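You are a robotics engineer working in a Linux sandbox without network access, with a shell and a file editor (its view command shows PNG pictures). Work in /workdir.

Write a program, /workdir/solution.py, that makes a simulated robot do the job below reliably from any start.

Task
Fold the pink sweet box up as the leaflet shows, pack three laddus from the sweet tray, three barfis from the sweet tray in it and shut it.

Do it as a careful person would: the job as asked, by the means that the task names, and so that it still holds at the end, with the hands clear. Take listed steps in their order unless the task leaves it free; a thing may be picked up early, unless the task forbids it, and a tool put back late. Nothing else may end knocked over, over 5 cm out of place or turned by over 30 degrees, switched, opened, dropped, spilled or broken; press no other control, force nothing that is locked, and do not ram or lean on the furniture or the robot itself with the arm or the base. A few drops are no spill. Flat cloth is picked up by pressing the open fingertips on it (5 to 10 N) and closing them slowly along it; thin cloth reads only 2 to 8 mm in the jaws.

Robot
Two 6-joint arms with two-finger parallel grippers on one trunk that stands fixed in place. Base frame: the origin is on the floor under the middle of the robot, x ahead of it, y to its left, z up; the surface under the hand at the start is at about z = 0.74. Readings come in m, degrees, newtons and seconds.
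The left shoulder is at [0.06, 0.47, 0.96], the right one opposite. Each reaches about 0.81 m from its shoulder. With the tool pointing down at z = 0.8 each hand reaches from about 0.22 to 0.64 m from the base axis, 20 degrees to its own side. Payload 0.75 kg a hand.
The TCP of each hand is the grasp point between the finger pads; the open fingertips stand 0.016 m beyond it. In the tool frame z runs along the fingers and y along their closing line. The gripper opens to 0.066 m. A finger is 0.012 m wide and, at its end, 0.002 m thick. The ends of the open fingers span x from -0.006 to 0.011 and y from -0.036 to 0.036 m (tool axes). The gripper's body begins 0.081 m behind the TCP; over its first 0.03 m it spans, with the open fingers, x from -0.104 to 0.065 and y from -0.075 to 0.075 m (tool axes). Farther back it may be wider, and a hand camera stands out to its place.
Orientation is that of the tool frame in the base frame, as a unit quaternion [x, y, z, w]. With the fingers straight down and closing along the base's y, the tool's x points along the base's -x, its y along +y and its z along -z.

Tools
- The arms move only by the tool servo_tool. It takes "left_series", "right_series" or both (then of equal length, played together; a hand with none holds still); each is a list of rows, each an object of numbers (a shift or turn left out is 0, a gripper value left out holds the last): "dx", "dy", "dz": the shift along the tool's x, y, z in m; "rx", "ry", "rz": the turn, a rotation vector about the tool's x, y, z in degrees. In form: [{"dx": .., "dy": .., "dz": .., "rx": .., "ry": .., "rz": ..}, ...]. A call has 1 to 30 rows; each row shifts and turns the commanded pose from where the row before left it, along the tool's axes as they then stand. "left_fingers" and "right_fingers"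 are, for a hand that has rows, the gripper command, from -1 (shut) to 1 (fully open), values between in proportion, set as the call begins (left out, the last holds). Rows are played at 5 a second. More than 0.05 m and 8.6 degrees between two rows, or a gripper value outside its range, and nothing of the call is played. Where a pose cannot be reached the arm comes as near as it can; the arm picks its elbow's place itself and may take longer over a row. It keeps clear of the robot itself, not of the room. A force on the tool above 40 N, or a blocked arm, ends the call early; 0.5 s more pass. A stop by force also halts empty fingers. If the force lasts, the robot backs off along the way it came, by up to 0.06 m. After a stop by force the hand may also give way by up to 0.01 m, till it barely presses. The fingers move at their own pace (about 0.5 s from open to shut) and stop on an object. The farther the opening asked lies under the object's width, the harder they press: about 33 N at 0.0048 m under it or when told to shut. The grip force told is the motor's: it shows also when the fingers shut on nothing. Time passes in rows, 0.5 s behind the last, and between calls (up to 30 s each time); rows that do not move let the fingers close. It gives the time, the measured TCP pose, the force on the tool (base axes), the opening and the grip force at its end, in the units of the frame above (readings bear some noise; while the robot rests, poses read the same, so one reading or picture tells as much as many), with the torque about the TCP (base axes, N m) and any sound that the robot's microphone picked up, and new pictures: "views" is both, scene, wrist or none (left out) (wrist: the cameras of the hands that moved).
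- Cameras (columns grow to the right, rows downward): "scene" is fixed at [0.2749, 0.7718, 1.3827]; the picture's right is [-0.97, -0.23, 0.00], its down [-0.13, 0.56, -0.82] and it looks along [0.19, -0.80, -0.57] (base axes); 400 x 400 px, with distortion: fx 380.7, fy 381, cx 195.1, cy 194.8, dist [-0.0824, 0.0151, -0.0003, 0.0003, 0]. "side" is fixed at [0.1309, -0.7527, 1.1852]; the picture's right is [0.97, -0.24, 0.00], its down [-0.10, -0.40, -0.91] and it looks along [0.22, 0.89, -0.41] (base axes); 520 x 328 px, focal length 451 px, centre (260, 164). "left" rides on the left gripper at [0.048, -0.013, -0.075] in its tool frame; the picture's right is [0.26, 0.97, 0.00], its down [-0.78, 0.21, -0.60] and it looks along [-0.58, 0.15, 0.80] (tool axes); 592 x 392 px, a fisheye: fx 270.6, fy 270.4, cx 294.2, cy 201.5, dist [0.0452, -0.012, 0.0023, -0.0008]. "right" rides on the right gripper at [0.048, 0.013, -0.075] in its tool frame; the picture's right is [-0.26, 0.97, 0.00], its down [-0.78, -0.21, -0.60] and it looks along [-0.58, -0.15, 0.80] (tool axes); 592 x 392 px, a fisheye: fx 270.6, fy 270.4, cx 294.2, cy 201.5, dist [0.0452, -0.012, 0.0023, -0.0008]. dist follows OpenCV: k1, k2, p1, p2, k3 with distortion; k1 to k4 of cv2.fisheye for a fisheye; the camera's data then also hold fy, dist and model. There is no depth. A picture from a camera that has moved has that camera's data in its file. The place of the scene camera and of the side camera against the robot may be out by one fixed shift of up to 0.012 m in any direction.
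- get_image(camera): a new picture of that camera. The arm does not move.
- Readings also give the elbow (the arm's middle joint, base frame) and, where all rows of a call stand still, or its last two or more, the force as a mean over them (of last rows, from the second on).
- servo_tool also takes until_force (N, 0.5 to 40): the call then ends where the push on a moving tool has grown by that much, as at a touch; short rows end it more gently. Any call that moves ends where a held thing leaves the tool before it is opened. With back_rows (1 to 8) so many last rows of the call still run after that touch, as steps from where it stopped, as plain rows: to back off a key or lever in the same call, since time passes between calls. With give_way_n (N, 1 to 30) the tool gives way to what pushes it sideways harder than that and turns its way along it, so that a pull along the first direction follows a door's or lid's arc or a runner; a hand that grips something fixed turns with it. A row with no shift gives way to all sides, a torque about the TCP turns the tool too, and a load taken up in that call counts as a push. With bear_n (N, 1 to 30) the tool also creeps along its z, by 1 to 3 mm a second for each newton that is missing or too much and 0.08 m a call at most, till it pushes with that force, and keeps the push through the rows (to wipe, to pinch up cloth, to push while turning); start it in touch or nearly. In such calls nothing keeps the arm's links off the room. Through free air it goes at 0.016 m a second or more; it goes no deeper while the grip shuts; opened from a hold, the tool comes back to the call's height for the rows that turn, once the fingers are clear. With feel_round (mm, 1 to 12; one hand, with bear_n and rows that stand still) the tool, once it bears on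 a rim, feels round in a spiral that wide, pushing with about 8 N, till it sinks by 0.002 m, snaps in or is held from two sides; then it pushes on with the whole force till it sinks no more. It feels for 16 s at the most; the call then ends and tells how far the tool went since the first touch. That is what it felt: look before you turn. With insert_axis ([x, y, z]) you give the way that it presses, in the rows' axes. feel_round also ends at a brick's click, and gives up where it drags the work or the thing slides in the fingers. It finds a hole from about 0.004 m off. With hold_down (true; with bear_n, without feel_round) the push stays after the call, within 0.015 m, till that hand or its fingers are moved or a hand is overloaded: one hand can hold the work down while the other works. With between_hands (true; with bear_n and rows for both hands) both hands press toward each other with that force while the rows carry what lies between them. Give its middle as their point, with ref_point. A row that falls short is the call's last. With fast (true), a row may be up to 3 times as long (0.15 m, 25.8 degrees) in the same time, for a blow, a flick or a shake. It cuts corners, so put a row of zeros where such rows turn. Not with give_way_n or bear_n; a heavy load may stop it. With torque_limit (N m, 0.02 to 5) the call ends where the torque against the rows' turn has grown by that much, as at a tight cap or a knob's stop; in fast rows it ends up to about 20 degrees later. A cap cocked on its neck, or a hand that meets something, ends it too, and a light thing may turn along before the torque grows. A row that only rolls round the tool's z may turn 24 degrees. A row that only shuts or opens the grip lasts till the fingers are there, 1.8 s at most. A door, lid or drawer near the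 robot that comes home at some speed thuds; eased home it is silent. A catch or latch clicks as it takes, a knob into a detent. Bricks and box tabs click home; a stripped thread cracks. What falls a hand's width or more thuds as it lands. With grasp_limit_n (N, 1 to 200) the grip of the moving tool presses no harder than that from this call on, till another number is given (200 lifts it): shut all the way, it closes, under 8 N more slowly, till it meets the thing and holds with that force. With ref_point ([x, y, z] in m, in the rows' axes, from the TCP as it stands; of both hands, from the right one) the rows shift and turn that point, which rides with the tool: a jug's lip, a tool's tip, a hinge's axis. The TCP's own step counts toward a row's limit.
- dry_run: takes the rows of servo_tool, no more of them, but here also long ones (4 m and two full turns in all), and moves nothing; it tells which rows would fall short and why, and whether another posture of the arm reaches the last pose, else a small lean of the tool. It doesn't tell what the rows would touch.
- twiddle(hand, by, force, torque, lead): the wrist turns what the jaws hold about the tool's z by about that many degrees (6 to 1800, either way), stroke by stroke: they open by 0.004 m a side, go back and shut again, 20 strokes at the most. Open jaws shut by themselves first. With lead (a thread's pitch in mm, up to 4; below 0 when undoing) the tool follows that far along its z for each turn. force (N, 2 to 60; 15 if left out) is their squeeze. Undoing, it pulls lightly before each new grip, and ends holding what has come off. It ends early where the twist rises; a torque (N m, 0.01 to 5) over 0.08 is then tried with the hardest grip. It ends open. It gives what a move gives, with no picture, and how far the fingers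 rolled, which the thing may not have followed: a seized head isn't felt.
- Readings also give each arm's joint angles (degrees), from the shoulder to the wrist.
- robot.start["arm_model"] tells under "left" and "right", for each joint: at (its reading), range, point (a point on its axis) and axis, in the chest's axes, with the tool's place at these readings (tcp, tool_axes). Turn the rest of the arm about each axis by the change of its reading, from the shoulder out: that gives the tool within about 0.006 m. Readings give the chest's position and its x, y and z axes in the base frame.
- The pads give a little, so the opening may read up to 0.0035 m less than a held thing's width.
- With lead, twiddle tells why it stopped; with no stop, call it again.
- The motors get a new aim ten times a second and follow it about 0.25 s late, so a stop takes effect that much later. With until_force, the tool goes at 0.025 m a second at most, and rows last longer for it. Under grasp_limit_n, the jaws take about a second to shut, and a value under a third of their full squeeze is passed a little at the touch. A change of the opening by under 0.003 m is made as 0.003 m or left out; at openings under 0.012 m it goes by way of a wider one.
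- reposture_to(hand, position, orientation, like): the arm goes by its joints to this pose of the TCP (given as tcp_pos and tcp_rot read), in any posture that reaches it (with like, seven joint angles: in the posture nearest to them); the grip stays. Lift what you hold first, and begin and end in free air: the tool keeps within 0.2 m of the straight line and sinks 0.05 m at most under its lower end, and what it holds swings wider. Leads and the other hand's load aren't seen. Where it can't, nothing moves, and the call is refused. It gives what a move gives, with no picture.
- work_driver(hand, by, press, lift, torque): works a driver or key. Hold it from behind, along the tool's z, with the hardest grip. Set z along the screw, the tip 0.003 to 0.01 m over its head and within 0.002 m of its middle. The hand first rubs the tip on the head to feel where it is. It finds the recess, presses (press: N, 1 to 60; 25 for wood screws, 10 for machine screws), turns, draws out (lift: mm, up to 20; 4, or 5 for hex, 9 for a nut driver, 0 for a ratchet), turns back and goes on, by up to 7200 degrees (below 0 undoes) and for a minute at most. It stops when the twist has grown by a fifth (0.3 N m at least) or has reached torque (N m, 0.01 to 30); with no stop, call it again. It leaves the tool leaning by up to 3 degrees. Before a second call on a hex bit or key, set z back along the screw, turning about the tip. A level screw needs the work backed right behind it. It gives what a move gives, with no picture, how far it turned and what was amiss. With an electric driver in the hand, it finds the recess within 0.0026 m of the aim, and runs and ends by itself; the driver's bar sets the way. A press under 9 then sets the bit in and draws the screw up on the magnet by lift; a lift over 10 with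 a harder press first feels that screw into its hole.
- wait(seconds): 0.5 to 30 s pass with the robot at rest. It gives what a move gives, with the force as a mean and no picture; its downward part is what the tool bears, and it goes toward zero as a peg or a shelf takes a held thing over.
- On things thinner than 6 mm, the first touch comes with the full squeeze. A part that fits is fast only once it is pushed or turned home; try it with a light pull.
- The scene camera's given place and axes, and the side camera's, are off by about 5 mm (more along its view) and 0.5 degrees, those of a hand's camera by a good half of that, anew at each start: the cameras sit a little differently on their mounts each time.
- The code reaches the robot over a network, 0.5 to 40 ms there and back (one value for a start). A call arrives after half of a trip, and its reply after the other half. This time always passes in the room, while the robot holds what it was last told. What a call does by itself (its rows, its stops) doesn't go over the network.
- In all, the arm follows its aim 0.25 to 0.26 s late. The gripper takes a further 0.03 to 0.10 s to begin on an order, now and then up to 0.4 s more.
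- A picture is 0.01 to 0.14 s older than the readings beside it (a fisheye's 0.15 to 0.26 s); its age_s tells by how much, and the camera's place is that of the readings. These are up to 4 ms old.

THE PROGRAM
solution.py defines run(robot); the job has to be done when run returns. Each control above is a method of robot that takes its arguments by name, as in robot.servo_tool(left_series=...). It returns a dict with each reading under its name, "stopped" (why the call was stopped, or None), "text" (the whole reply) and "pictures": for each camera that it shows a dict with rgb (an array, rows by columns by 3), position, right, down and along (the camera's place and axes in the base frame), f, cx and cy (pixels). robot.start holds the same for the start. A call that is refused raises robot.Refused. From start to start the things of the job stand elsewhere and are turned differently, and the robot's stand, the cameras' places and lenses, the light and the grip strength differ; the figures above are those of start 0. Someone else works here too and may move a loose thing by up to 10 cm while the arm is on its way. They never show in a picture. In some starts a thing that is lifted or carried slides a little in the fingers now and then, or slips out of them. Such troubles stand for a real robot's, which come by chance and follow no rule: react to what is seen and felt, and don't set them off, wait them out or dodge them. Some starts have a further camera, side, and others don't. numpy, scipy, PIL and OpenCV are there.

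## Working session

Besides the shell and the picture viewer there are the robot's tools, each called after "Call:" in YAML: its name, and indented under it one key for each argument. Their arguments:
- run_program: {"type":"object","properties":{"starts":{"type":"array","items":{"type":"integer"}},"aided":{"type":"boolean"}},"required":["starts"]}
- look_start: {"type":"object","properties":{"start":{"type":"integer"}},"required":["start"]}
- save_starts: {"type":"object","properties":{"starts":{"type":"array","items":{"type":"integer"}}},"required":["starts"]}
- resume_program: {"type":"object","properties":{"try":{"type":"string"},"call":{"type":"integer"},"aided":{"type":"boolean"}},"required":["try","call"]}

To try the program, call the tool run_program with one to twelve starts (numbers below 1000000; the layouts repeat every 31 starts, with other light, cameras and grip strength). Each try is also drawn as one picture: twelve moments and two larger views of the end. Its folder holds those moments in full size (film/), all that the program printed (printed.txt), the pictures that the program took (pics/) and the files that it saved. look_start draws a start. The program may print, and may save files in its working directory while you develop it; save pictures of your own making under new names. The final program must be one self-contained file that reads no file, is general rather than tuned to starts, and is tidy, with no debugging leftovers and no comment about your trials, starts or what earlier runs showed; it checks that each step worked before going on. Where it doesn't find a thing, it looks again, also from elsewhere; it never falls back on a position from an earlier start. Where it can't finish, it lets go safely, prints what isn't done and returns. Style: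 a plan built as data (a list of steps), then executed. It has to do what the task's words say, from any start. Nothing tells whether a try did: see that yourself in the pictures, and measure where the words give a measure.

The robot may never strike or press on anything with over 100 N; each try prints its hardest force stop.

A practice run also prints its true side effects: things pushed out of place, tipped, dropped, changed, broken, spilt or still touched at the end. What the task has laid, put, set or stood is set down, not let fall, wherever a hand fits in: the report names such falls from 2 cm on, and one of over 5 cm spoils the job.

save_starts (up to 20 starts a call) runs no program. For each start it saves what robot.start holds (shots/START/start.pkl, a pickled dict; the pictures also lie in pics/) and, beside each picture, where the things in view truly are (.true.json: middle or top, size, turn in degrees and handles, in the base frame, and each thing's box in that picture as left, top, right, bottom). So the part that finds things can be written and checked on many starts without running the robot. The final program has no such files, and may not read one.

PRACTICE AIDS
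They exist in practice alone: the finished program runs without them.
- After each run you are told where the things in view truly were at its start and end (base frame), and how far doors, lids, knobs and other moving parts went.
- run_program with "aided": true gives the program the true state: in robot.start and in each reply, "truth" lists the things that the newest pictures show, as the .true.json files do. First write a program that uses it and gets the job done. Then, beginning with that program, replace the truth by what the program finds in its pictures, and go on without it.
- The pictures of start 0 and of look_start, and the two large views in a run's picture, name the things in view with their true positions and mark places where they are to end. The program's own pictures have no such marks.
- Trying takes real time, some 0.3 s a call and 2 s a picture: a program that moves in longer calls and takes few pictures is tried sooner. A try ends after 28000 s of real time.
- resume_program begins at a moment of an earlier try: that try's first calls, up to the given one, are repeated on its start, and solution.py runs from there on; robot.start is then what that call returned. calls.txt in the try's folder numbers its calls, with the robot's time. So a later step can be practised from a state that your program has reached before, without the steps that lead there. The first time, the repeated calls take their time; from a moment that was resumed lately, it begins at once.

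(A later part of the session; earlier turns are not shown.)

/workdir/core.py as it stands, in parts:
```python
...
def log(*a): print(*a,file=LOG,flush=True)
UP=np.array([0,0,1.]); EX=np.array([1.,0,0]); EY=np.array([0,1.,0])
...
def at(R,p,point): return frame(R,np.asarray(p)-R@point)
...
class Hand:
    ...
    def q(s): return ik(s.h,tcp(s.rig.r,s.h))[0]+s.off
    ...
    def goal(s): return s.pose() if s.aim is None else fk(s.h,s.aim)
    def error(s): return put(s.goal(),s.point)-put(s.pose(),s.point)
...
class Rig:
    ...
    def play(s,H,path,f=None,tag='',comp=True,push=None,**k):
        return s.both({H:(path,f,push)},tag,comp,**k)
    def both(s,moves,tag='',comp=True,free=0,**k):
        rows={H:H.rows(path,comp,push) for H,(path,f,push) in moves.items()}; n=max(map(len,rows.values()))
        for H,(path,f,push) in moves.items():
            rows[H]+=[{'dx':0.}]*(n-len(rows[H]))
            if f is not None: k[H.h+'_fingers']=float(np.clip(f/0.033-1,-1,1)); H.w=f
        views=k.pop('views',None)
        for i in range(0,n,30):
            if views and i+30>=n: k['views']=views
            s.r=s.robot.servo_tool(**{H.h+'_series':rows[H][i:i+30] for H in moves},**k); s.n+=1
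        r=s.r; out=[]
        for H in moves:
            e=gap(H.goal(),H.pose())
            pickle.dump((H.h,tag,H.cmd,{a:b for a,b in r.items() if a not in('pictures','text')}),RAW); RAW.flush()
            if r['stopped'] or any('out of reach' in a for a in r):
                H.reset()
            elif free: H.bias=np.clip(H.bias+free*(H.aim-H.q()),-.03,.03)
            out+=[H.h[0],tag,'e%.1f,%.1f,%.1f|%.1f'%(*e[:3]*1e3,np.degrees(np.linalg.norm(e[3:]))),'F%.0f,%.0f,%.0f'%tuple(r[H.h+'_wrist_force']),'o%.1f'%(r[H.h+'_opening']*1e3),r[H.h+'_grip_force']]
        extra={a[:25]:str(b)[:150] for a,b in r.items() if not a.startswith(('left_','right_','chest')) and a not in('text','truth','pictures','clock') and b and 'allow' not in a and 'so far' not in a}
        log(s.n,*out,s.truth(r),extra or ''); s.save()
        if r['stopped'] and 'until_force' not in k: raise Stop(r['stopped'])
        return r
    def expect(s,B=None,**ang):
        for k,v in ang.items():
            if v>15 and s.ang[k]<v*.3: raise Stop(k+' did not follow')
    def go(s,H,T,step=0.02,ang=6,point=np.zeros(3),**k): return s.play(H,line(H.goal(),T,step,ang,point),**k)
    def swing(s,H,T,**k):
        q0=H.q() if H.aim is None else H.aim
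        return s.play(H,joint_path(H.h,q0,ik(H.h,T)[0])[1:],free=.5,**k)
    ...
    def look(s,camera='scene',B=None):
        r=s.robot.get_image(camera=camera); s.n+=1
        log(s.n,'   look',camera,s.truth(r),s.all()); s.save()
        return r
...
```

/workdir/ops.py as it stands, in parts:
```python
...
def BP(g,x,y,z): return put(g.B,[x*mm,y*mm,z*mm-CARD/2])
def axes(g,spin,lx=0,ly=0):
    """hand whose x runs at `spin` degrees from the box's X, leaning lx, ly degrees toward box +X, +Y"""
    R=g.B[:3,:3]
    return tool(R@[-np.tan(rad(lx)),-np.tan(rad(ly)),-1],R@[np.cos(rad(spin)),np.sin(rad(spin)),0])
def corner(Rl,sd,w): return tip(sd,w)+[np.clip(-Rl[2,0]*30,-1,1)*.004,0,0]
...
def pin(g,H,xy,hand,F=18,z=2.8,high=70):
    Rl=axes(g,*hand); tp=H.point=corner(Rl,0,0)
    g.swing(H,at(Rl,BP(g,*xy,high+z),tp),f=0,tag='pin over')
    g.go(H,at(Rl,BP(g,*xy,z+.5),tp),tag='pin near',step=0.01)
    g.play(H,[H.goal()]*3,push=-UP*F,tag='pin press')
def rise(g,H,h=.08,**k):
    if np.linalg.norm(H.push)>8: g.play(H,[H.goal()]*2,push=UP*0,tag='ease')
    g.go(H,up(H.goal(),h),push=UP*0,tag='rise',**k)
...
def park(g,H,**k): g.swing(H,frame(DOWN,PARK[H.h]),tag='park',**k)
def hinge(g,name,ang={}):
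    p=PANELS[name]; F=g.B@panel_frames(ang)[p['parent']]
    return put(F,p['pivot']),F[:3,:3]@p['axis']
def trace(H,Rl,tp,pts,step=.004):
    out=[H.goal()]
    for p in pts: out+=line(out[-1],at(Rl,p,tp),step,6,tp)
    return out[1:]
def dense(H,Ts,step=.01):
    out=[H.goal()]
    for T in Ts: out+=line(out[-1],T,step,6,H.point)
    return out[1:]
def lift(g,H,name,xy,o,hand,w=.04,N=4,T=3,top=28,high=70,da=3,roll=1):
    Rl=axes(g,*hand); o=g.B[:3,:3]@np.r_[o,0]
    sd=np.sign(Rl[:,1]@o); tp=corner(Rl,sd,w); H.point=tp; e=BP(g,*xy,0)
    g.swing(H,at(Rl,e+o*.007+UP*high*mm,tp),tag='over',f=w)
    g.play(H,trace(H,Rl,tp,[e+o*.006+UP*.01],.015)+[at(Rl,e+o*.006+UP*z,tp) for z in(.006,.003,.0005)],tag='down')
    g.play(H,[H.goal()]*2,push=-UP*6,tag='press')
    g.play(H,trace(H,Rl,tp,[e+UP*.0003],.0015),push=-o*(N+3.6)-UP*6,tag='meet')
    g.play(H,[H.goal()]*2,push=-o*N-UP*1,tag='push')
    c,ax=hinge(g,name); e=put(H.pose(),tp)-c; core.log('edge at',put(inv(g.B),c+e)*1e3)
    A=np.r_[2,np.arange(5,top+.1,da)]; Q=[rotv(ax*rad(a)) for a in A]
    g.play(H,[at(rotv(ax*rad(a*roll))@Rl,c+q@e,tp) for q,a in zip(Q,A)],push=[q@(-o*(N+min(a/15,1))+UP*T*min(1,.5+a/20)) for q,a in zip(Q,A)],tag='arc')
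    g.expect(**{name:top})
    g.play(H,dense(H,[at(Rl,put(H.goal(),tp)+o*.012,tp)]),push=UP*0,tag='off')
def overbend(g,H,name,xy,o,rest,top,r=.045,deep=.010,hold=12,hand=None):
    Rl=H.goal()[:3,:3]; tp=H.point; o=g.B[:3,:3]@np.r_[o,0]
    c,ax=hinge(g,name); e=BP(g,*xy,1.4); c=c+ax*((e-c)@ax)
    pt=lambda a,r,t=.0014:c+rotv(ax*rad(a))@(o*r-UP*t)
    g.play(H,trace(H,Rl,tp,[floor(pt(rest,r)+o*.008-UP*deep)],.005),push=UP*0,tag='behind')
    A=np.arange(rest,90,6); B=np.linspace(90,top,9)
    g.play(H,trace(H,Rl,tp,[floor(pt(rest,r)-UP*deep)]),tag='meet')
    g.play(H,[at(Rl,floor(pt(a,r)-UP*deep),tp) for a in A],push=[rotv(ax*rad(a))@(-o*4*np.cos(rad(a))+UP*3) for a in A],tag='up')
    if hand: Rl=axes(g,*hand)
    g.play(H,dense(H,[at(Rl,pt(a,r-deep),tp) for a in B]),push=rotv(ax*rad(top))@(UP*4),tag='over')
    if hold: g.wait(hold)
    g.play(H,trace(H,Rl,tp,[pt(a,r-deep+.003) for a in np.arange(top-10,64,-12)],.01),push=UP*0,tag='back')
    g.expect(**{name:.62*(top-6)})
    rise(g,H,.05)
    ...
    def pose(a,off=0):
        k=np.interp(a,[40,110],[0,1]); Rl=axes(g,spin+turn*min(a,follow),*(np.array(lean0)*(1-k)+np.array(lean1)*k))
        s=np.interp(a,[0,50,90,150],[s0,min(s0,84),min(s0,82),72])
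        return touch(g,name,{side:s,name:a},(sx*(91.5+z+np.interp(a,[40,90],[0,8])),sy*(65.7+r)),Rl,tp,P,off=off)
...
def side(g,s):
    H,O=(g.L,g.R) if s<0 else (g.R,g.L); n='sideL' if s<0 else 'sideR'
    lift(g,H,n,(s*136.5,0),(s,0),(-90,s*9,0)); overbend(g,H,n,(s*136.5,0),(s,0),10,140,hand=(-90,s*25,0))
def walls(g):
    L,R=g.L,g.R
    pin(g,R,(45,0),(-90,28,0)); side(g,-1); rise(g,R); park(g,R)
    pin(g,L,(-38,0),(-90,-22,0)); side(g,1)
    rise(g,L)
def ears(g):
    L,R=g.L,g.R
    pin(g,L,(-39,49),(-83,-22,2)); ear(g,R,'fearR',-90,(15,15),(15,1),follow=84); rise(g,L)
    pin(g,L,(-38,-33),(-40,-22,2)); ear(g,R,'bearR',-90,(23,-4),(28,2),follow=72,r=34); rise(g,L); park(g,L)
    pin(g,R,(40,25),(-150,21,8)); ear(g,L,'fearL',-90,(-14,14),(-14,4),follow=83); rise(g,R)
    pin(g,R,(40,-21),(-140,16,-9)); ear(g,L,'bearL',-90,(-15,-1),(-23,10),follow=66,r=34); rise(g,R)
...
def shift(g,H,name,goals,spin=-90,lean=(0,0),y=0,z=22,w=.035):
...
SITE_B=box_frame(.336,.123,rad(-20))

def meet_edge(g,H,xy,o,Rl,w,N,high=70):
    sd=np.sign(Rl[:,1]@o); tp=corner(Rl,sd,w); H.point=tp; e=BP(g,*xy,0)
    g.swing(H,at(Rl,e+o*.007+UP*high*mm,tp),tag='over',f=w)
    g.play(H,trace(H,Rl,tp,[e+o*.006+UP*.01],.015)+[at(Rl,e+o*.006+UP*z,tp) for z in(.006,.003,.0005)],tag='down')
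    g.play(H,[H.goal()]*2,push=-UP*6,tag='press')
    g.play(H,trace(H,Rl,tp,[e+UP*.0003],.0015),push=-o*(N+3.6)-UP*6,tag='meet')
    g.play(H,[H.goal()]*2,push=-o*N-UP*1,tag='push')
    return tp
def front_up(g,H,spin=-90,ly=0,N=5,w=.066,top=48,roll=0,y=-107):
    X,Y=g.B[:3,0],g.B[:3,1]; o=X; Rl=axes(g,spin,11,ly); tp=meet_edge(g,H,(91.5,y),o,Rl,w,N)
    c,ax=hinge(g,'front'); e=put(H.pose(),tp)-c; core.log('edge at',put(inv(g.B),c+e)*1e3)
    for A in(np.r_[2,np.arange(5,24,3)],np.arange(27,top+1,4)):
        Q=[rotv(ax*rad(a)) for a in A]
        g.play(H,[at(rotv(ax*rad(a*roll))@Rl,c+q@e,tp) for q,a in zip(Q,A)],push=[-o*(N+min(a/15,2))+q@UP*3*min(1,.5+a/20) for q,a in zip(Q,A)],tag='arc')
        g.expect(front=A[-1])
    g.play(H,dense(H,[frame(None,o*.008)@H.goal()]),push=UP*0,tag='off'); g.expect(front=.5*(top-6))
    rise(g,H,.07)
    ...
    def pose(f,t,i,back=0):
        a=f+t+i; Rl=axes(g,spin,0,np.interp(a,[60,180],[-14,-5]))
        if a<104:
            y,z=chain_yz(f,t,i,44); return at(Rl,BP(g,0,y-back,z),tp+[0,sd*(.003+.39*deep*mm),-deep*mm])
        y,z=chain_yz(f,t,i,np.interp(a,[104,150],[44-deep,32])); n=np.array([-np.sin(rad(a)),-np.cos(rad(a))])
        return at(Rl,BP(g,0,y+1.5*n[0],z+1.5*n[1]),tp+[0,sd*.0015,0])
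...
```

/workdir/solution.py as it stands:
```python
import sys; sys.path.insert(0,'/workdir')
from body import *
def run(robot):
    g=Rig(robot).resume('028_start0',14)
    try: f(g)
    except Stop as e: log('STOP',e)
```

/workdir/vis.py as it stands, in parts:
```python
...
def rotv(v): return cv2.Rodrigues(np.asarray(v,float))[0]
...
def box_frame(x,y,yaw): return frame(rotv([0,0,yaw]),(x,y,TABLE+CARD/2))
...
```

```bash
cd /workdir
python - <<'E'
s=open('ops.py').read()
a=s.index("def lift("); b=s.index("def overbend(")
s=s[:a]+'''def meet_edge(g,H,xy,o,Rl,w,N,high=60):
    sd=np.sign(Rl[:,1]@o); tp=H.point=corner(Rl,sd,w); e=BP(g,*xy,0)
    g.swing(H,at(Rl,e+o*.007+UP*high*mm,tp),tag='over',f=w)
    g.go(H,at(Rl,e+o*.007+UP*.012,tp),tag='down',free=.5)
    g.play(H,[at(Rl,e+o*.006+UP*z,tp) for z in(.006,.003,.0005,0,0)],push=[UP*0]*3+[-UP*3,-UP*5],tag='down')
    g.play(H,trace(H,Rl,tp,[e],.0015)+[at(Rl,e,tp)]*2,push=-o*(N+2)-UP*4,tag='meet')
    return tp
def lift(g,H,name,xy,o,hand,w=.04,N=9,T=2,top=28,da=3,roll=1):
    Rl=axes(g,*hand); o=g.B[:3,:3]@np.r_[o,0]; tp=meet_edge(g,H,xy,o,Rl,w,N)
    c,ax=hinge(g,name); e=put(H.pose(),tp)-c; core.log('edge at',put(inv(g.B),c+e)*1e3)
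    A=np.r_[0,2,np.arange(4.5,top+.1,da)]; Q=[rotv(ax*rad(a)) for a in A]
    g.play(H,[at(rotv(ax*rad(a*roll))@Rl,c+q@e,tp) for q,a in zip(Q,A)],push=[q@(-o*N+UP*T*min(1,a/10)) for q,a in zip(Q,A)],tag='arc')
    g.expect(**{name:top})
    g.play(H,dense(H,[at(Rl,put(H.goal(),tp)+o*.012,tp)]),push=UP*0,tag='off')
'''+s[b:]
a=s.rindex("def meet_edge("); b=s.index("def front_up(")
s=s[:a]+s[b:]
s=s.replace("pin(g,L,(-38,0),(-90,-22,0)); side(g,1)","pin(g,L,(-52,0),(-90,-26,0)); side(g,1)")
s=s.replace("def front_up(g,H,spin=-90,ly=0,N=5,w=.066,","def front_up(g,H,spin=-90,ly=0,N=9,w=.06,").replace("push=[-o*(N+min(a/15,2))+q@UP*3*min(1,.5+a/20)","push=[-o*N+q@UP*3*min(1,a/10)").replace("np.r_[2,np.arange(5,24,3)]","np.r_[0,2,np.arange(5,24,3)]")
open('ops.py','w').write(s)
E
cat > body.py <<'E'
from ops import *
def f(g):
    L,R=g.L,g.R
    side(g,-1); rise(g,R); park(g,R)
    pin(g,L,(-52,0),(-90,-26,0)); side(g,1); rise(g,L)
    ears(g); park(g,g.L); park(g,g.R); g.look('scene')
    shift(g,g.L,'sideL',[],y=0); 
    shift(g,g.L,'sideR',[box_frame(.33,.115,rad(-70)),box_frame(.335,.13,rad(-40)),SITE_B]); g.look('scene')
    pin(g,g.L,(-35,7),(-90,-6,20))
    front_up(g,g.R); park(g,g.R); rise(g,g.L); g.look('scene')
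E
```

```text
(no output)
```

Call:
resume_program:
  try: "028_start0"
  call: 14
  aided: true

```text
start 0: the program ran to its end; ended at 36 s after 5 calls; force stops 0; side effects: sweet box is still touched; picture: runs/030_start0/film.png
truly, at the start (base frame, m): pink sweet box middle [0.381, 0.105, 0.741], turned -58.0 degrees; laddu middle [0.314, -0.228, 0.76], turned -97.0 degrees; pink sweet box inside top [0.383, 0.106, 0.743], turned -58.0 degrees; laddu middle [0.464, -0.22, 0.76], turned -177.0 degrees; laddu middle [0.389, -0.224, 0.76], turned -137.0 degrees; barfi middle [0.46, -0.144, 0.754], turned 89.0 degrees; barfi middle [0.385, -0.148, 0.754], turned 94.0 degrees; barfi middle [0.31, -0.152, 0.754], turned 99.0 degrees; sweet tray middle [0.387, -0.186, 0.747], turned 93.0 degrees; pink sweet box front wall middle [0.304, 0.056, 0.741], turned to -0.0 degrees (shut 90.0, open 0.0); pink sweet box wall top middle [0.282, 0.043, 0.741], turned to -0.0 degrees (shut 90.0, open 0.0); pink sweet box inner wall middle [0.26, 0.029, 0.741], turned to 0.0 degrees (shut 90.0, open 0.0); pink sweet box left front ear middle [0.241, 0.152, 0.741], turned to -0.0 degrees (shut 90.0, open 0.0); pink sweet box left side middle [0.321, 0.202, 0.741], turned to 0.0 degrees (shut 90.0, open 0.0); pink sweet box right front ear middle [0.362, -0.041, 0.741], turned to -0.0 degrees (shut 90.0, open 0.0); pink sweet box right side middle [0.442, 0.008, 0.741], turned to 0.0 degrees (shut 90.0, open 0.0)
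truly, at the end (base frame, m): pink sweet box middle [0.35, 0.096, 0.741], turned -87.0 degrees; laddu middle [0.314, -0.228, 0.76], turned -97.0 degrees; pink sweet box inside top [0.351, 0.096, 0.743], turned -87.0 degrees; laddu middle [0.464, -0.22, 0.76], turned -177.0 degrees; laddu middle [0.389, -0.224, 0.76], turned -137.0 degrees; barfi middle [0.46, -0.144, 0.754], turned 89.0 degrees; barfi middle [0.385, -0.148, 0.754], turned 94.0 degrees; barfi middle [0.31, -0.152, 0.754], turned 99.0 degrees; pink sweet box left side middle [0.343, 0.21, 0.742], turned to 0.1 degrees (shut 90.0, open 0.0); pink sweet box right side middle [0.356, -0.018, 0.742], turned to 0.0 degrees (shut 90.0, open 0.0); pink sweet box left front ear middle [0.249, 0.205, 0.742], turned to 0.0 degrees (shut 90.0, open 0.0); pink sweet box back wall middle [0.441, 0.101, 0.742], turned to 0.0 degrees (shut 90.0, open 0.0); pink sweet box left back ear middle [0.434, 0.215, 0.742], turned to 0.0 degrees (shut 90.0, open 0.0); pink sweet box front wall middle [0.258, 0.091, 0.742], turned to 0.0 degrees (shut 90.0, open 0.0); pink sweet box right back ear middle [0.447, -0.013, 0.742], turned to 0.1 degrees (shut 90.0, open 0.0); pink sweet box right front ear middle [0.262, -0.023, 0.742], turned to 0.0 degrees (shut 90.0, open 0.0)
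truly, parts that move: pink sweet box front wall turns from 90 (shut) to 0 (open) degrees: -0 at the start, -0 to -0 on the way, 0 at the end; pink sweet box wall top turns from 90 (shut) to 0 (open) degrees: -0 at the start, -0 to -0 on the way, -0 at the end; pink sweet box inner wall turns from 90 (shut) to 0 (open) degrees: 0 at the start, 0 to 0 on the way, -0 at the end; pink sweet box left front ear turns from 90 (shut) to 0 (open) degrees: -0 at the start, -0 to -0 on the way, 0 at the end; pink sweet box left side turns from 90 (shut) to 0 (open) degrees: 0 at the start, 0 to 0.1 on the way, 0.1 at the end; pink sweet box right front ear turns from 90 (shut) to 0 (open) degrees: -0 at the start, -0 to -0 on the way, 0 at the end; pink sweet box right side turns from 90 (shut) to 0 (open) degrees: 0 at the start, 0 to 0 on the way, 0 at the end; pink sweet box back wall turns from 90 (shut) to 0 (open) degrees: 0 at the start, 0 to 0 on the way, 0 at the end
```

```bash
cd /workdir && ./lg 130
```

```text
resumed 14 27.6 27.6 [ 0.3  0.   0.2 -0.1  0.1  0. ]
15 l over e0.9,0.1,-1.5|0.3 F-3,1,0 o40.0 0.1 350,97,-87  
18 l meet e-2.4,-3.6,0.4|0.3 F-2,9,-0 o41.1 3.8 350,96,-87  
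19 l arc e-7.0,-15.2,2.4|2.2 F-2,2,0 o40.0 0.0 350,96,-87  
STOP sideL did not follow
```

```bash
cd /workdir && cat > body.py <<'E'
from ops import *
rng=np.random.default_rng(0)
def trial(g,H,name,xy,o,hand,N,T,da,down=4,top=12,w=.04):
    Rl=axes(g,*hand); o=g.B[:3,:3]@np.r_[o,0]; H.bias+=rng.normal(size=6)*rad(.15)
    sd=np.sign(Rl[:,1]@o); tp=H.point=corner(Rl,sd,w); e=BP(g,*xy,0)
    g.swing(H,at(Rl,e+o*.007+UP*.05,tp),tag='over',f=w)
    g.go(H,at(Rl,e+o*.007+UP*.012,tp),tag='down',free=.5)
    g.play(H,[at(Rl,e+o*.006+UP*z,tp) for z in(.006,.003,.0005,0,0)]+trace(H,Rl,tp,[e],.0015)[:0]+[at(Rl,e+o*.001*d,tp) for d in(4.5,3,1.5,0,0,0)],push=[UP*0]*3+[-UP*3,-UP*(down+1)]+[-o*(N+2)*k-UP*down for k in np.linspace(1/6,1,6)],tag='down')
    f0=g.r[H.h+'_grip_force']; F0=g.B[:3,:3].T@g.r[H.h+'_wrist_force']
    c,ax=hinge(g,name); e=put(H.pose(),tp)-c; e0=put(inv(g.B),c+e)*1e3-[0,xy[1],-1.4]
    A=np.r_[0,np.arange(2,top+.1,da)]; Q=[rotv(ax*rad(a)) for a in A]
    g.play(H,[at(q@Rl,c+q@e,tp) for q,a in zip(Q,A)],push=[q@(-o*N+UP*T*min(1,a/10)) for q,a in zip(Q,A)],tag='x')
    core.log('TRIAL',H.h[0],N,down,'edge',e0,'F',F0.round(),'grip',f0,g.r[H.h+'_grip_force'],'ang',g.ang[name],'err',g.B[:3,:3].T@H.error()*1e3,'F',(g.B[:3,:3].T@g.r[H.h+'_wrist_force']).round())
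    g.play(H,dense(H,[at(Rl,put(H.goal(),tp)+o*.012,tp)]),push=UP*0,tag='x')
def f(g):
    L,R=g.L,g.R
    for s,H in((-1,L),(1,R)):
        n='sideL' if s<0 else 'sideR'
        if s>0: rise(g,R); rise(g,L); park(g,R); pin(g,L,(-50,0),(-90,-26,0),F=22)
        for N,down in[(9,4),(9,8),(13,4),(13,8)]*3:
            trial(g,H,n,(s*136.5,rng.uniform(-10,10)),(s,0),(-90,s*9,0),N,2,2.5,down)
E
```

```text
(no output)
```

Call:
resume_program:
  try: "028_start0"
  call: 14
  aided: true

```text
start 0: the program ran to its end; ended at 215 s after 127 calls; force stops 0; side effects: sweet box is still touched; picture: runs/031_start0/film.png
truly, at the start (base frame, m): pink sweet box middle [0.381, 0.105, 0.741], turned -58.0 degrees; laddu middle [0.314, -0.228, 0.76], turned -97.0 degrees; pink sweet box inside top [0.383, 0.106, 0.743], turned -58.0 degrees; laddu middle [0.464, -0.22, 0.76], turned -177.0 degrees; laddu middle [0.389, -0.224, 0.76], turned -137.0 degrees; barfi middle [0.46, -0.144, 0.754], turned 89.0 degrees; barfi middle [0.385, -0.148, 0.754], turned 94.0 degrees; barfi middle [0.31, -0.152, 0.754], turned 99.0 degrees; sweet tray middle [0.387, -0.186, 0.747], turned 93.0 degrees; pink sweet box front wall middle [0.304, 0.056, 0.741], turned to -0.0 degrees (shut 90.0, open 0.0); pink sweet box wall top middle [0.282, 0.043, 0.741], turned to -0.0 degrees (shut 90.0, open 0.0); pink sweet box inner wall middle [0.26, 0.029, 0.741], turned to 0.0 degrees (shut 90.0, open 0.0); pink sweet box left front ear middle [0.241, 0.152, 0.741], turned to -0.0 degrees (shut 90.0, open 0.0); pink sweet box left side middle [0.321, 0.202, 0.741], turned to 0.0 degrees (shut 90.0, open 0.0); pink sweet box right front ear middle [0.362, -0.041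, 0.741], turned to -0.0 degrees (shut 90.0, open 0.0); pink sweet box right side middle [0.442, 0.008, 0.741], turned to 0.0 degrees (shut 90.0, open 0.0)
truly, at the end (base frame, m): pink sweet box middle [0.352, 0.097, 0.741], turned -86.0 degrees; laddu middle [0.314, -0.228, 0.76], turned -97.0 degrees; pink sweet box inside top [0.354, 0.097, 0.743], turned -86.0 degrees; laddu middle [0.464, -0.22, 0.76], turned -177.0 degrees; laddu middle [0.389, -0.224, 0.76], turned -137.0 degrees; barfi middle [0.46, -0.144, 0.754], turned 89.0 degrees; barfi middle [0.385, -0.148, 0.754], turned 94.0 degrees; barfi middle [0.31, -0.152, 0.754], turned 99.0 degrees; pink sweet box right side middle [0.36, -0.017, 0.742], turned to 0.7 degrees (shut 90.0, open 0.0); pink sweet box left side middle [0.345, 0.211, 0.742], turned to 0.5 degrees (shut 90.0, open 0.0); pink sweet box right back ear middle [0.451, -0.011, 0.742], turned to 0.1 degrees (shut 90.0, open 0.0); pink sweet box left back ear middle [0.436, 0.216, 0.742], turned to -0.0 degrees (shut 90.0, open 0.0); pink sweet box back wall middle [0.444, 0.103, 0.741], turned to 0.0 degrees (shut 90.0, open 0.0); pink sweet box right front ear middle [0.266, -0.023, 0.742], turned to 0.0 degrees (shut 90.0, open 0.0); pink sweet box front wall middle [0.261, 0.091, 0.742], turned to 0.0 degrees (shut 90.0, open 0.0); pink sweet box left front ear middle [0.251, 0.205, 0.742], turned to 0.0 degrees (shut 90.0, open 0.0)
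truly, parts that move: pink sweet box front wall turns from 90 (shut) to 0 (open) degrees: -0 at the start, -0 to -0 on the way, 0 at the end; pink sweet box wall top turns from 90 (shut) to 0 (open) degrees: -0 at the start, -0 to -0 on the way, -0 at the end; pink sweet box inner wall turns from 90 (shut) to 0 (open) degrees: 0 at the start, 0 to 0 on the way, -0 at the end; pink sweet box left front ear turns from 90 (shut) to 0 (open) degrees: -0 at the start, -0 to -0 on the way, 0 at the end; pink sweet box left side turns from 90 (shut) to 0 (open) degrees: 0 at the start, 0 to 12.2 on the way, 0.5 at the end; pink sweet box right front ear turns from 90 (shut) to 0 (open) degrees: -0 at the start, -0 to -0 on the way, 0 at the end; pink sweet box right side turns from 90 (shut) to 0 (open) degrees: 0 at the start, 0 to 11.7 on the way, 0.7 at the end; pink sweet box back wall turns from 90 (shut) to 0 (open) degrees: 0 at the start, 0 to 0 on the way, 0 at the end
```

```bash
cd /workdir && grep -h "TRIAL\|STOP\|resum" $(./last)/log.txt | sed 's/  */ /g; s/TRIAL //' | cut -c1-170
```

```text
resumed 14 27.6 27.6 [ 0.3 0. 0.2 -0.1 0.1 0. ]
l 9 4 edge [-133.8 -1.7 0.3] F [-10. -1. 1.] grip 4.2 4.0 ang 12.2 err [-0.6 -0.3 -0.9] F [-9. -2. -1.]
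l 9 8 edge [-133.2 0.8 0.4] F [-11. -2. 8.] grip 4.5 3.9 ang 11.5 err [-0.3 -0.4 -0.1] F [-10. -3. -1.]
l 13 4 edge [-133.1 -1.3 0.5] F [-15. -3. 7.] grip 6.8 5.7 ang 11.6 err [-0.2 0. 0.3] F [-14. -1. -0.]
l 13 8 edge [-133.4 -1. 0.5] F [-15. -2. 8.] grip 5.8 6.3 ang 9.9 err [-0.2 -0.2 1.4] F [-15. -2. -0.]
l 9 4 edge [-133.8 0. 0.2] F [-11. -2. 4.] grip 4.8 4.1 ang 11.9 err [-0.1 -0.1 0.1] F [-9. -2. -1.]
l 9 8 edge [-133.7 0.8 0.3] F [-12. -2. 8.] grip 5.5 4.4 ang 10.5 err [-0.2 -0.4 1.2] F [-11. -3. -2.]
l 13 4 edge [-133.2 -1.7 0.4] F [-16. -4. 7.] grip 7.2 6.3 ang 11.1 err [-0.2 -0.2 0.5] F [-13. -2. 0.]
l 13 8 edge [-133. -1.1 0.3] F [-17. -1. 8.] grip 7.5 5.9 ang 11.2 err [-0.1 -0.6 0.4] F [-14. -2. -0.]
l 9 4 edge [-133.1 -2.5 0.5] F [-13. -4. 7.] grip 6.1 4.2 ang 12.2 err [ 0. -0.3 -0.4] F [-11. -2. -1.]
l 9 8 edge [-133.3 -0.5 0.3] F [-12. -1. 6.] grip 4.7 3.8 ang 11.4 err [-0.1 -0.3 -0.1] F [-10. -2. -1.]
l 13 4 edge [-132.8 -1.8 0.4] F [-15. -3. 7.] grip 6.6 6.0 ang 10.6 err [-0.2 -0.1 1.2] F [-13. -2. -1.]
l 13 8 edge [-132.8 0.2 0.4] F [-14. -1. 6.] grip 5.5 6.1 ang 11.3 err [-0.4 -0.4 0.3] F [-14. -1. 1.]
r 9 4 edge [134.9 -0.8 0.7] F [13. -2. 6.] grip 5.8 3.3 ang 10.2 err [-0.3 -0.1 1.2] F [11. -1. -1.]
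r 9 8 edge [135. 0.7 0.6] F [12. -1. 7.] grip 5.0 4.3 ang 11.2 err [ 0.2 -0.1 1.6] F [12. -3. -0.]
r 13 4 edge [135. -1.4 0.8] F [17. -2. 4.] grip 6.8 5.6 ang 11.0 err [0.3 0.3 1.6] F [15. -1. -1.]
r 13 8 edge [134.3 -0.1 0.6] F [17. -2. 8.] grip 7.5 6.2 ang 10.0 err [ 0.3 -0.6 1.9] F [18. -3. -1.]
r 9 4 edge [135. -1.1 0.6] F [15. -4. 5.] grip 5.7 4.4 ang 9.4 err [-0.5 0.1 2.5] F [13. -3. -1.]
r 9 8 edge [135.3 -0. 0.7] F [13. -1. 6.] grip 4.2 3.7 ang 10.7 err [0.1 0.1 1.8] F [12. -2. -1.]
r 13 4 edge [134.8 -1.8 0.8] F [16. -2. 5.] grip 7.9 5.9 ang 11.7 err [-0.3 0. 0.8] F [16. -3. -0.]
r 13 8 edge [134.3 -0.3 0.8] F [18. -3. 10.] grip 8.8 6.3 ang 9.0 err [-0.5 -0.2 2.7] F [17. -3. 0.]
r 9 4 edge [134.9 -0.6 0.5] F [13. -3. 3.] grip 5.7 4.2 ang 10.7 err [-0.3 -0.1 1.4] F [12. -2. -1.]
r 9 8 edge [134.7 0.8 0.6] F [14. -3. 7.] grip 5.2 4.1 ang 11.4 err [-0.4 0.1 1.1] F [11. -2. -1.]
r 13 4 edge [134.3 -0.5 0.8] F [18. -3. 2.] grip 7.6 6.0 ang 10.9 err [-0.2 0.1 1.3] F [16. -2. -0.]
r 13 8 edge [134.9 -1. 0.6] F [21. -5. 7.] grip 8.3 6.6 ang 11.1 err [ 0.1 -0.4 1. ] F [17. -2. -1.]
```

```bash
cd /workdir && python - <<'E'
s=open('ops.py').read()
s=s.replace("""    g.play(H,[at(Rl,e+o*.006+UP*z,tp) for z in(.006,.003,.0005,0,0)],push=[UP*0]*3+[-UP*3,-UP*5],tag='down')
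    g.play(H,trace(H,Rl,tp,[e],.0015)+[at(Rl,e,tp)]*2,push=-o*(N+2)-UP*4,tag='meet')
""","""    g.play(H,[at(Rl,e+o*.006+UP*z,tp) for z in(.006,.003,.0005,0,0)]+[at(Rl,e+o*.001*d,tp) for d in(4.5,3,1.5,0,0,0)],push=[UP*0]*3+[-UP*3,-UP*7]+[-o*(N+2)*k-UP*6 for k in np.linspace(1/6,1,6)],tag='meet')
""")
s=s.replace("""    A=np.r_[0,2,np.arange(4.5,top+.1,da)]; Q=[rotv(ax*rad(a)) for a in A]
    g.play(H,[at(rotv(ax*rad(a*roll))@Rl,c+q@e,tp) for q,a in zip(Q,A)],push=[q@(-o*N+UP*T*min(1,a/10)) for q,a in zip(Q,A)],tag='arc')
""","""    for A in np.array_split(np.r_[0,2,np.arange(4.5,top+.1,da)],split):
        Q=[rotv(ax*rad(a)) for a in A]
        g.play(H,[at(rotv(ax*rad(a*roll))@Rl,c+q@e,tp) for q,a in zip(Q,A)],push=[q@(-o*N+UP*T*min(1,a/10)) for q,a in zip(Q,A)],tag='arc%d'%A[-1])
""").replace("N=9,T=2,top=28,da=3,roll=1)","N=11,T=2,top=28,da=3,roll=1,split=5)")
open('ops.py','w').write(s)
E
cat > body.py <<'E'
from ops import *
def f(g):
    L,R=g.L,g.R
    side(g,-1); rise(g,R); park(g,R)
    pin(g,L,(-52,0),(-90,-26,0)); side(g,1); rise(g,L)
    ears(g); park(g,g.L); park(g,g.R); g.look('scene')
    shift(g,g.L,'sideL',[],y=0); 
    shift(g,g.L,'sideR',[box_frame(.33,.115,rad(-70)),box_frame(.335,.13,rad(-40)),SITE_B]); g.look('scene')
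    pin(g,g.L,(-35,7),(-90,-6,20))
    front_up(g,g.R); park(g,g.R); rise(g,g.L); g.look('scene')
E
```

```text
(no output)
```

Call:
resume_program:
  try: "028_start0"
  call: 14
  aided: true

```text
start 0: the program ran to its end; ended at 266 s after 115 calls; force stops 0; side effects: sweet box is still touched; picture: runs/032_start0/film.png
truly, at the start (base frame, m): pink sweet box middle [0.381, 0.105, 0.741], turned -58.0 degrees; laddu middle [0.314, -0.228, 0.76], turned -97.0 degrees; pink sweet box inside top [0.383, 0.106, 0.743], turned -58.0 degrees; laddu middle [0.464, -0.22, 0.76], turned -177.0 degrees; laddu middle [0.389, -0.224, 0.76], turned -137.0 degrees; barfi middle [0.46, -0.144, 0.754], turned 89.0 degrees; barfi middle [0.385, -0.148, 0.754], turned 94.0 degrees; barfi middle [0.31, -0.152, 0.754], turned 99.0 degrees; sweet tray middle [0.387, -0.186, 0.747], turned 93.0 degrees; pink sweet box front wall middle [0.304, 0.056, 0.741], turned to -0.0 degrees (shut 90.0, open 0.0); pink sweet box wall top middle [0.282, 0.043, 0.741], turned to -0.0 degrees (shut 90.0, open 0.0); pink sweet box inner wall middle [0.26, 0.029, 0.741], turned to 0.0 degrees (shut 90.0, open 0.0); pink sweet box left front ear middle [0.241, 0.152, 0.741], turned to -0.0 degrees (shut 90.0, open 0.0); pink sweet box left side middle [0.321, 0.202, 0.741], turned to 0.0 degrees (shut 90.0, open 0.0); pink sweet box right front ear middle [0.362, -0.041, 0.741], turned to -0.0 degrees (shut 90.0, open 0.0); pink sweet box right side middle [0.442, 0.008, 0.741], turned to 0.0 degrees (shut 90.0, open 0.0)
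truly, at the end (base frame, m): pink sweet box middle [0.338, 0.119, 0.741], turned -22.0 degrees; laddu middle [0.314, -0.228, 0.76], turned -97.0 degrees; pink sweet box inside top [0.339, 0.12, 0.743], turned -22.0 degrees; laddu middle [0.464, -0.22, 0.76], turned -177.0 degrees; laddu middle [0.389, -0.224, 0.76], turned -137.0 degrees; barfi middle [0.46, -0.144, 0.754], turned 89.0 degrees; barfi middle [0.385, -0.148, 0.754], turned 94.0 degrees; barfi middle [0.31, -0.152, 0.754], turned 99.0 degrees; pink sweet box front wall middle [0.303, 0.034, 0.742], turned to 0.4 degrees (shut 90.0, open 0.0); pink sweet box wall top middle [0.294, 0.01, 0.742], turned to 0.0 degrees (shut 90.0, open 0.0); pink sweet box right front ear middle [0.373, 0.028, 0.768], turned to 80.3 degrees (shut 90.0, open 0.0); pink sweet box left side middle [0.25, 0.154, 0.764], turned to 82.7 degrees (shut 90.0, open 0.0); pink sweet box left back ear middle [0.3, 0.209, 0.767], turned to 81.1 degrees (shut 90.0, open 0.0); pink sweet box inner wall middle [0.284, -0.014, 0.742], turned to 0.0 degrees (shut 90.0, open 0.0); pink sweet box back wall middle [0.372, 0.204, 0.742], turned to 0.0 degrees (shut 90.0, open 0.0); pink sweet box left front ear middle [0.251, 0.081, 0.767], turned to 85.4 degrees (shut 90.0, open 0.0)
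truly, parts that move: pink sweet box front wall turns from 90 (shut) to 0 (open) degrees: -0 at the start, -0 to 0.4 on the way, 0.4 at the end; pink sweet box wall top turns from 90 (shut) to 0 (open) degrees: -0 at the start, -0 to -0 on the way, 0 at the end; pink sweet box inner wall turns from 90 (shut) to 0 (open) degrees: 0 at the start, 0 to 0 on the way, 0 at the end; pink sweet box left front ear turns from 90 (shut) to 0 (open) degrees: -0 at the start, -9.6 to 145.3 on the way, 85.4 at the end; pink sweet box left side turns from 90 (shut) to 0 (open) degrees: 0 at the start, 0 to 139 on the way, 82.7 at the end; pink sweet box right front ear turns from 90 (shut) to 0 (open) degrees: -0 at the start, -7 to 136.2 on the way, 80.3 at the end; pink sweet box right side turns from 90 (shut) to 0 (open) degrees: 0 at the start, 0 to 137.8 on the way, 82.2 at the end; pink sweet box back wall turns from 90 (shut) to 0 (open) degrees: 0 at the start, -0.2 to 0.1 on the way, 0 at the end
```

```bash
cd /workdir && ./lg 130
```

```text
resumed 14 27.6 27.6 [ 0.3  0.   0.2 -0.1  0.1  0. ]
15 l over e1.0,0.2,-1.4|0.4 F-3,1,0 o40.0 0.1 350,97,-87  
17 l meet e-1.2,-3.7,0.4|0.3 F-2,12,4 o41.4 4.9 349,96,-87  
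18 l arc2 e-0.2,-0.4,-0.4|0.4 F-2,11,1 o41.4 4.9 350,96,-87 sideL=1 
19 l arc7 e0.1,-0.8,-0.0|0.4 F-2,11,-1 o41.4 4.6 350,96,-87 sideL=7 
20 l arc13 e0.1,-0.8,-0.2|0.6 F-2,12,-1 o41.4 4.5 350,96,-87 sideL=12 
21 l arc19 e0.0,-1.0,-0.5|0.8 F-1,11,-1 o41.4 4.3 350,95,-87 sideL=17 
22 l arc25 e0.0,-1.0,-0.3|0.5 F-2,12,-0 o41.4 4.7 350,95,-87 sideL=24 
23 l off e-0.0,-0.3,-0.7|0.3 F2,-2,-2 o40.0 0.1 350,95,-87 sideL=6 
25 l meet e-1.0,6.8,0.0|1.7 F-8,8,13 o41.1 2.8 350,95,-87  
26 l up e1.3,1.9,0.8|0.4 F-2,4,2 o40.3 1.6 350,95,-87 sideL=82 
27 l over e-0.7,0.5,1.0|0.5 F-3,6,8 o40.3 0.0 350,95,-87 sideL=136 bearL=-2 fearL=-2 
28 wait 12 350,95,-87 sideL=139 bearL=-10 fearL=-10
29 l back e-1.3,-1.0,0.3|0.6 F3,-2,-1 o40.0 0.0 350,95,-87 sideL=83 bearL=-1 fearL=-1 
37 r over e0.7,-1.1,1.3|0.1 F-2,-3,1 o40.0 0.1 350,95,-87  
39 r meet e0.7,1.8,0.9|0.6 F-2,-15,6 o41.8 6.2 350,95,-87  
40 r arc2 e-0.0,0.1,-0.7|0.5 F-3,-14,1 o41.4 5.0 350,96,-87  
41 r arc7 e0.0,0.3,-1.1|0.5 F-2,-14,-1 o41.4 5.5 350,96,-87 sideR=6 
42 r arc13 e-0.1,0.5,-1.8|0.5 F-2,-14,-0 o41.4 4.9 350,96,-87 sideR=11 
43 r arc19 e0.0,0.2,-3.5|0.4 F-3,-15,-1 o41.4 5.1 350,96,-87 sideR=15 
44 r arc25 e0.3,-0.2,-3.7|0.5 F-3,-15,-0 o41.4 5.0 350,97,-87 sideR=20 
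45 r off e1.4,-1.9,-1.9|0.6 F2,4,-1 o40.0 0.1 350,97,-87 sideR=4 
47 r meet e1.2,-1.8,0.4|0.1 F-2,-3,0 o40.0 0.1 350,97,-87  
48 r up e5.1,-2.7,1.8|0.3 F-2,-6,1 o40.3 2.1 352,98,-86 sideR=81 
49 r over e1.9,-4.1,-0.8|0.4 F-3,-10,6 o40.7 2.6 352,98,-86 sideR=136 bearR=-2 fearR=-2 
50 wait 12 352,98,-86 sideR=138 bearR=-7 fearR=-7
51 r back e-0.9,0.3,-2.2|0.2 F3,3,-2 o40.0 0.1 352,98,-86 sideR=82 fearR=-1 bearR=-1 
60 r fearR e-0.5,-1.1,-0.5|0.4 F-3,-3,1 o45.1 0.5 352,99,-86 fearR=26 sideR=82 
61 r fearR e-2.3,-0.8,-4.8|0.5 F1,2,-1 o45.1 0.7 352,99,-86 fearR=82 sideR=81 
62 r fearR e-5.2,2.0,-1.2|0.5 F-2,-2,1 o45.1 0.9 352,99,-86 fearR=136 sideR=75 
63 wait 8 352,99,-86 
64 r back e-0.3,0.1,0.3|0.4 F-3,-4,1 o45.1 0.1 352,99,-86 fearR=80 
73 r bearR e4.4,0.8,11.8|1.3 F1,2,-0 o45.1 0.1 354,99,-85 bearR=24 sideR=89 
74 r bearR e2.4,-4.1,-3.9|0.3 F5,4,-2 o45.1 0.5 354,99,-85 bearR=78 sideR=76 
75 r bearR e7.0,-4.8,-1.9|0.3 F5,4,-1 o45.1 0.4 353,99,-85 bearR=137 sideR=71 
76 wait 8 353,99,-85 
77 r back e-0.8,0.8,0.7|0.3 F-3,-4,0 o45.1 0.0 353,99,-85 bearR=81 
87 l fearL e-0.3,0.0,0.1|0.5 F-2,3,0 o45.1 0.1 353,98,-85 fearL=25 sideL=79 
88 l fearL e-1.1,-2.3,0.2|0.5 F0,-1,-2 o45.1 0.8 353,98,-85 fearL=85 
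89 l fearL e-1.4,-2.9,0.4|0.4 F-2,2,2 o45.1 0.1 353,98,-85 fearL=145 sideL=77 
90 wait 8 353,98,-85 
91 l back e0.0,-0.7,0.4|0.2 F1,0,1 o44.8 0.1 353,98,-85 fearL=86 sideL=74 
100 l bearL e3.2,1.4,-0.3|0.7 F4,-1,-2 o45.1 0.0 353,97,-85 bearL=21 sideL=77 
101 l bearL e1.3,0.0,0.0|0.3 F3,-1,-2 o45.1 0.1 353,97,-85 bearL=84 sideL=72 
102 l bearL e2.6,-0.2,1.2|0.3 F4,-2,-1 o45.1 0.8 353,97,-85 bearL=137 
103 wait 8 353,97,-85 
104 l back e1.4,-1.2,2.3|0.5 F-2,1,1 o44.8 0.1 353,97,-85 bearL=81 
110    look scene 353,97,-85  | sideL=71 fearL=86 bearL=81 sideR=71 fearR=80 bearR=81
111 l grip over e-1.7,0.3,0.6|0.4 F-2,2,0 o34.8 0.1 353,97,-85  
113 l grip e1.0,-2.7,0.4|0.4 F-2,1,5 o1.9 32.6 356,97,-84 sideL=90 
114 l let go e1.3,-2.6,0.2|0.5 F-0,2,0 o24.8 0.0 356,97,-84 sideL=83 
116 l grip over e-2.3,-1.7,4.4|0.7 F-2,4,-0 o34.8 0.0 356,97,-84  
118 l grip e0.6,0.2,-1.5|0.5 F2,-1,0 o1.9 33.3 355,97,-83 sideR=90 
119 l shift e1.7,-0.4,-1.7|0.5 F3,-3,1 o1.9 33.0 339,120,-21  
120 l let go e1.1,-0.5,-1.7|0.3 F3,-2,-2 o24.8 0.1 339,120,-21 sideR=82 
122    look scene 339,120,-21  | sideL=83 fearL=85 bearL=81 sideR=82 fearR=80 bearR=81
126 r over e-0.7,-2.1,0.6|0.2 F-3,-4,-1 o59.9 0.0 341,119,-20  
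128 r meet e-1.7,0.8,0.9|0.5 F10,-2,4 o61.1 4.8 339,119,-21  
129 r arc e-39.3,24.1,1.1|4.0 F-0,-1,-2 o59.9 0.0 338,119,-22  
STOP front did not follow
```

```bash
cd /workdir && cat > body.py <<'E'
from ops import *
rng=np.random.default_rng(0)
def trial(g,H,name,xy,o,hand,N,roll,T=2,da=2.5,top=12,w=.05):
    Rl=axes(g,*hand); o=g.B[:3,:3]@np.r_[o,0]
    tp=meet_edge(g,H,xy,o,Rl,w,N,high=40)
    f0=g.r[H.h+'_grip_force']; F0=g.B[:3,:3].T@g.r[H.h+'_wrist_force']
    c,ax=hinge(g,name); e=put(H.pose(),tp)-c; e0=put(inv(g.B),c+e)*1e3-[0,xy[1],-1.4]; out=[]
    for A in np.array_split(np.r_[0,np.arange(2,top+.1,da)],2):
        Q=[rotv(ax*rad(a)) for a in A]
        g.play(H,[at(rotv(ax*rad(a*roll))@Rl,c+q@e,tp) for q,a in zip(Q,A)],push=[q@(-o*N+UP*T*min(1,a/10)) for q,a in zip(Q,A)],tag='x')
        out+=[g.r[H.h+'_grip_force'],'ang',g.ang[name],(g.B[:3,:3].T@g.r[H.h+'_wrist_force']).round()]
        if g.r[H.h+'_grip_force']<1.5: break
    core.log('TRIAL',hand,N,roll,'edge',e0,'F',F0.round(),'grip',f0,*out,'err',g.B[:3,:3].T@H.error()*1e3)
    g.play(H,dense(H,[at(Rl,put(H.goal(),tp)+o*.012+UP*.003,tp)]),push=UP*0,tag='x')
def f(g):
    L,R=g.L,g.R
    g.play(L,[L.goal()]*2,push=-UP*24)
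    for N in(9,13):
      for ly,roll in((0,0),(0,1),(-12,0),(-12,1),(10,0)):
        trial(g,R,'front',(91.5,-107),(1,0),(-90,11,ly),N,roll)
E
sed -i "s/'028_start0',14/'032_start0',125/" solution.py
```

```text
(no output)
```

Call:
resume_program:
  try: "032_start0"
  call: 125
  aided: true

```text
start 0: the program ran to its end; ended at 336 s after 59 calls; force stops 0; side effects: sweet box is still touched; picture: runs/033_start0/film.png
truly, at the start (base frame, m): pink sweet box middle [0.381, 0.105, 0.741], turned -58.0 degrees; laddu middle [0.314, -0.228, 0.76], turned -97.0 degrees; pink sweet box inside top [0.383, 0.106, 0.743], turned -58.0 degrees; laddu middle [0.464, -0.22, 0.76], turned -177.0 degrees; laddu middle [0.389, -0.224, 0.76], turned -137.0 degrees; barfi middle [0.46, -0.144, 0.754], turned 89.0 degrees; barfi middle [0.385, -0.148, 0.754], turned 94.0 degrees; barfi middle [0.31, -0.152, 0.754], turned 99.0 degrees; sweet tray middle [0.387, -0.186, 0.747], turned 93.0 degrees; pink sweet box front wall middle [0.304, 0.056, 0.741], turned to -0.0 degrees (shut 90.0, open 0.0); pink sweet box wall top middle [0.282, 0.043, 0.741], turned to -0.0 degrees (shut 90.0, open 0.0); pink sweet box inner wall middle [0.26, 0.029, 0.741], turned to 0.0 degrees (shut 90.0, open 0.0); pink sweet box left front ear middle [0.241, 0.152, 0.741], turned to -0.0 degrees (shut 90.0, open 0.0); pink sweet box left side middle [0.321, 0.202, 0.741], turned to 0.0 degrees (shut 90.0, open 0.0); pink sweet box right front ear middle [0.362, -0.041, 0.741], turned to -0.0 degrees (shut 90.0, open 0.0); pink sweet box right side middle [0.442, 0.008, 0.741], turned to 0.0 degrees (shut 90.0, open 0.0)
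truly, at the end (base frame, m): pink sweet box middle [0.326, 0.113, 0.741], turned -30.0 degrees; laddu middle [0.314, -0.228, 0.76], turned -97.0 degrees; pink sweet box inside top [0.327, 0.115, 0.743], turned -30.0 degrees; laddu middle [0.464, -0.22, 0.76], turned -177.0 degrees; laddu middle [0.389, -0.224, 0.76], turned -137.0 degrees; barfi middle [0.46, -0.144, 0.754], turned 89.0 degrees; barfi middle [0.385, -0.148, 0.754], turned 94.0 degrees; barfi middle [0.31, -0.152, 0.754], turned 99.0 degrees; pink sweet box right front ear middle [0.348, 0.019, 0.768], turned to 80.3 degrees (shut 90.0, open 0.0); pink sweet box left side middle [0.245, 0.161, 0.764], turned to 82.7 degrees (shut 90.0, open 0.0); pink sweet box left back ear middle [0.301, 0.208, 0.767], turned to 81.1 degrees (shut 90.0, open 0.0); pink sweet box back wall middle [0.372, 0.192, 0.742], turned to 0.0 degrees (shut 90.0, open 0.0); pink sweet box left front ear middle [0.235, 0.088, 0.767], turned to 85.4 degrees (shut 90.0, open 0.0); pink sweet box front wall middle [0.28, 0.034, 0.742], turned to 0.1 degrees (shut 90.0, open 0.0); pink sweet box wall top middle [0.267, 0.012, 0.742], turned to 0.3 degrees (shut 90.0, open 0.0); pink sweet box right side middle [0.408, 0.065, 0.764], turned to 82.2 degrees (shut 90.0, open 0.0)
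truly, parts that move: pink sweet box front wall turns from 90 (shut) to 0 (open) degrees: -0 at the start, -0 to 11.5 on the way, 0.1 at the end; pink sweet box wall top turns from 90 (shut) to 0 (open) degrees: -0 at the start, -0 to 0.3 on the way, 0.3 at the end; pink sweet box inner wall turns from 90 (shut) to 0 (open) degrees: 0 at the start, 0 to 0.1 on the way, 0.1 at the end; pink sweet box left front ear turns from 90 (shut) to 0 (open) degrees: -0 at the start, -9.6 to 145.3 on the way, 85.4 at the end; pink sweet box left side turns from 90 (shut) to 0 (open) degrees: 0 at the start, 0 to 139 on the way, 82.7 at the end; pink sweet box right front ear turns from 90 (shut) to 0 (open) degrees: -0 at the start, -7 to 136.2 on the way, 80.3 at the end; pink sweet box right side turns from 90 (shut) to 0 (open) degrees: 0 at the start, 0 to 137.8 on the way, 82.2 at the end; pink sweet box back wall turns from 90 (shut) to 0 (open) degrees: 0 at the start, -0.2 to 0.1 on the way, 0 at the end
```

```bash
cd /workdir && grep -h "TRIAL\|STOP\|resum" $(./last)/log.txt | sed 's/  */ /g; s/TRIAL //' | cut -c1-190
```

```text
resumed 125 257.1 257.1 [ 0.3 -0.2 0.2 0.2 0.1 -0.2]
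(-90, 11, 0) 9 0 edge [92.7 -0.5 0.9] F [13. 6. 4.] grip 4.7 4.0 ang 0.9 [ 8. -1. -3.] 3.9 ang 3.1 [ 8. -2. -4.] err [3.3 3.7 6.1]
(-90, 11, 0) 9 1 edge [92.2 -1.2 0.7] F [13. 6. 4.] grip 4.6 0.1 ang 0.6 [-2. -4. 1.] err [47.6 -7.4 -1.1]
(-90, 11, -12) 9 0 edge [92.5 1.2 1.4] F [11. 3. 3.] grip 4.8 3.2 ang 1.1 [10. 2. -3.] 4.6 ang 4.7 [ 8. -2. -4.] err [1.6 2.6 4.8]
(-90, 11, -12) 9 1 edge [91.3 0.2 1.3] F [11. 4. 3.] grip 4.6 3.7 ang 4.6 [ 7. -4. 0.] 4.6 ang 11.5 [ 7. -6. -2.] err [1.8 1.7 0.7]
(-90, 11, 10) 9 0 edge [91.9 1.5 0.7] F [10. 1. -1.] grip 4.6 4.6 ang 6.1 [ 7. -2. -3.] 4.3 ang 11.0 [ 8. -4. -5.] err [0.8 1.1 1. ]
(-90, 11, 0) 13 0 edge [92.2 -0.8 0.9] F [15. 5. 5.] grip 6.9 5.4 ang 0.4 [12. 0. -3.] 5.5 ang 3.7 [12. -2. -4.] err [3.8 3.3 4.7]
(-90, 11, 0) 13 1 edge [91.1 -1.1 1. ] F [14. -1. 3.] grip 6.5 0.0 ang 0.1 [-2. -5. 1.] err [55.6 -2.4 -1.1]
(-90, 11, -12) 13 0 edge [91.8 -0.1 1.5] F [15. 4. 5.] grip 6.8 5.5 ang 1.8 [12. -3. -3.] 5.8 ang 3.5 [13. -2. -4.] err [2.3 2.9 5.4]
(-90, 11, -12) 13 1 edge [92. -2.1 1.6] F [16. -1. 6.] grip 7.6 6.1 ang 4.2 [12. -6. -0.] 6.6 ang 11.3 [13. -9. -1.] err [2.9 3. 0.7]
(-90, 11, 10) 13 0 edge [92.7 2.5 1.1] F [15. 7. 3.] grip 6.9 5.6 ang 9.9 [12. -6. -3.] 0.1 ang 0.1 [-2. -1. -1.] err [69.1 -0.6 -3.2]
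```

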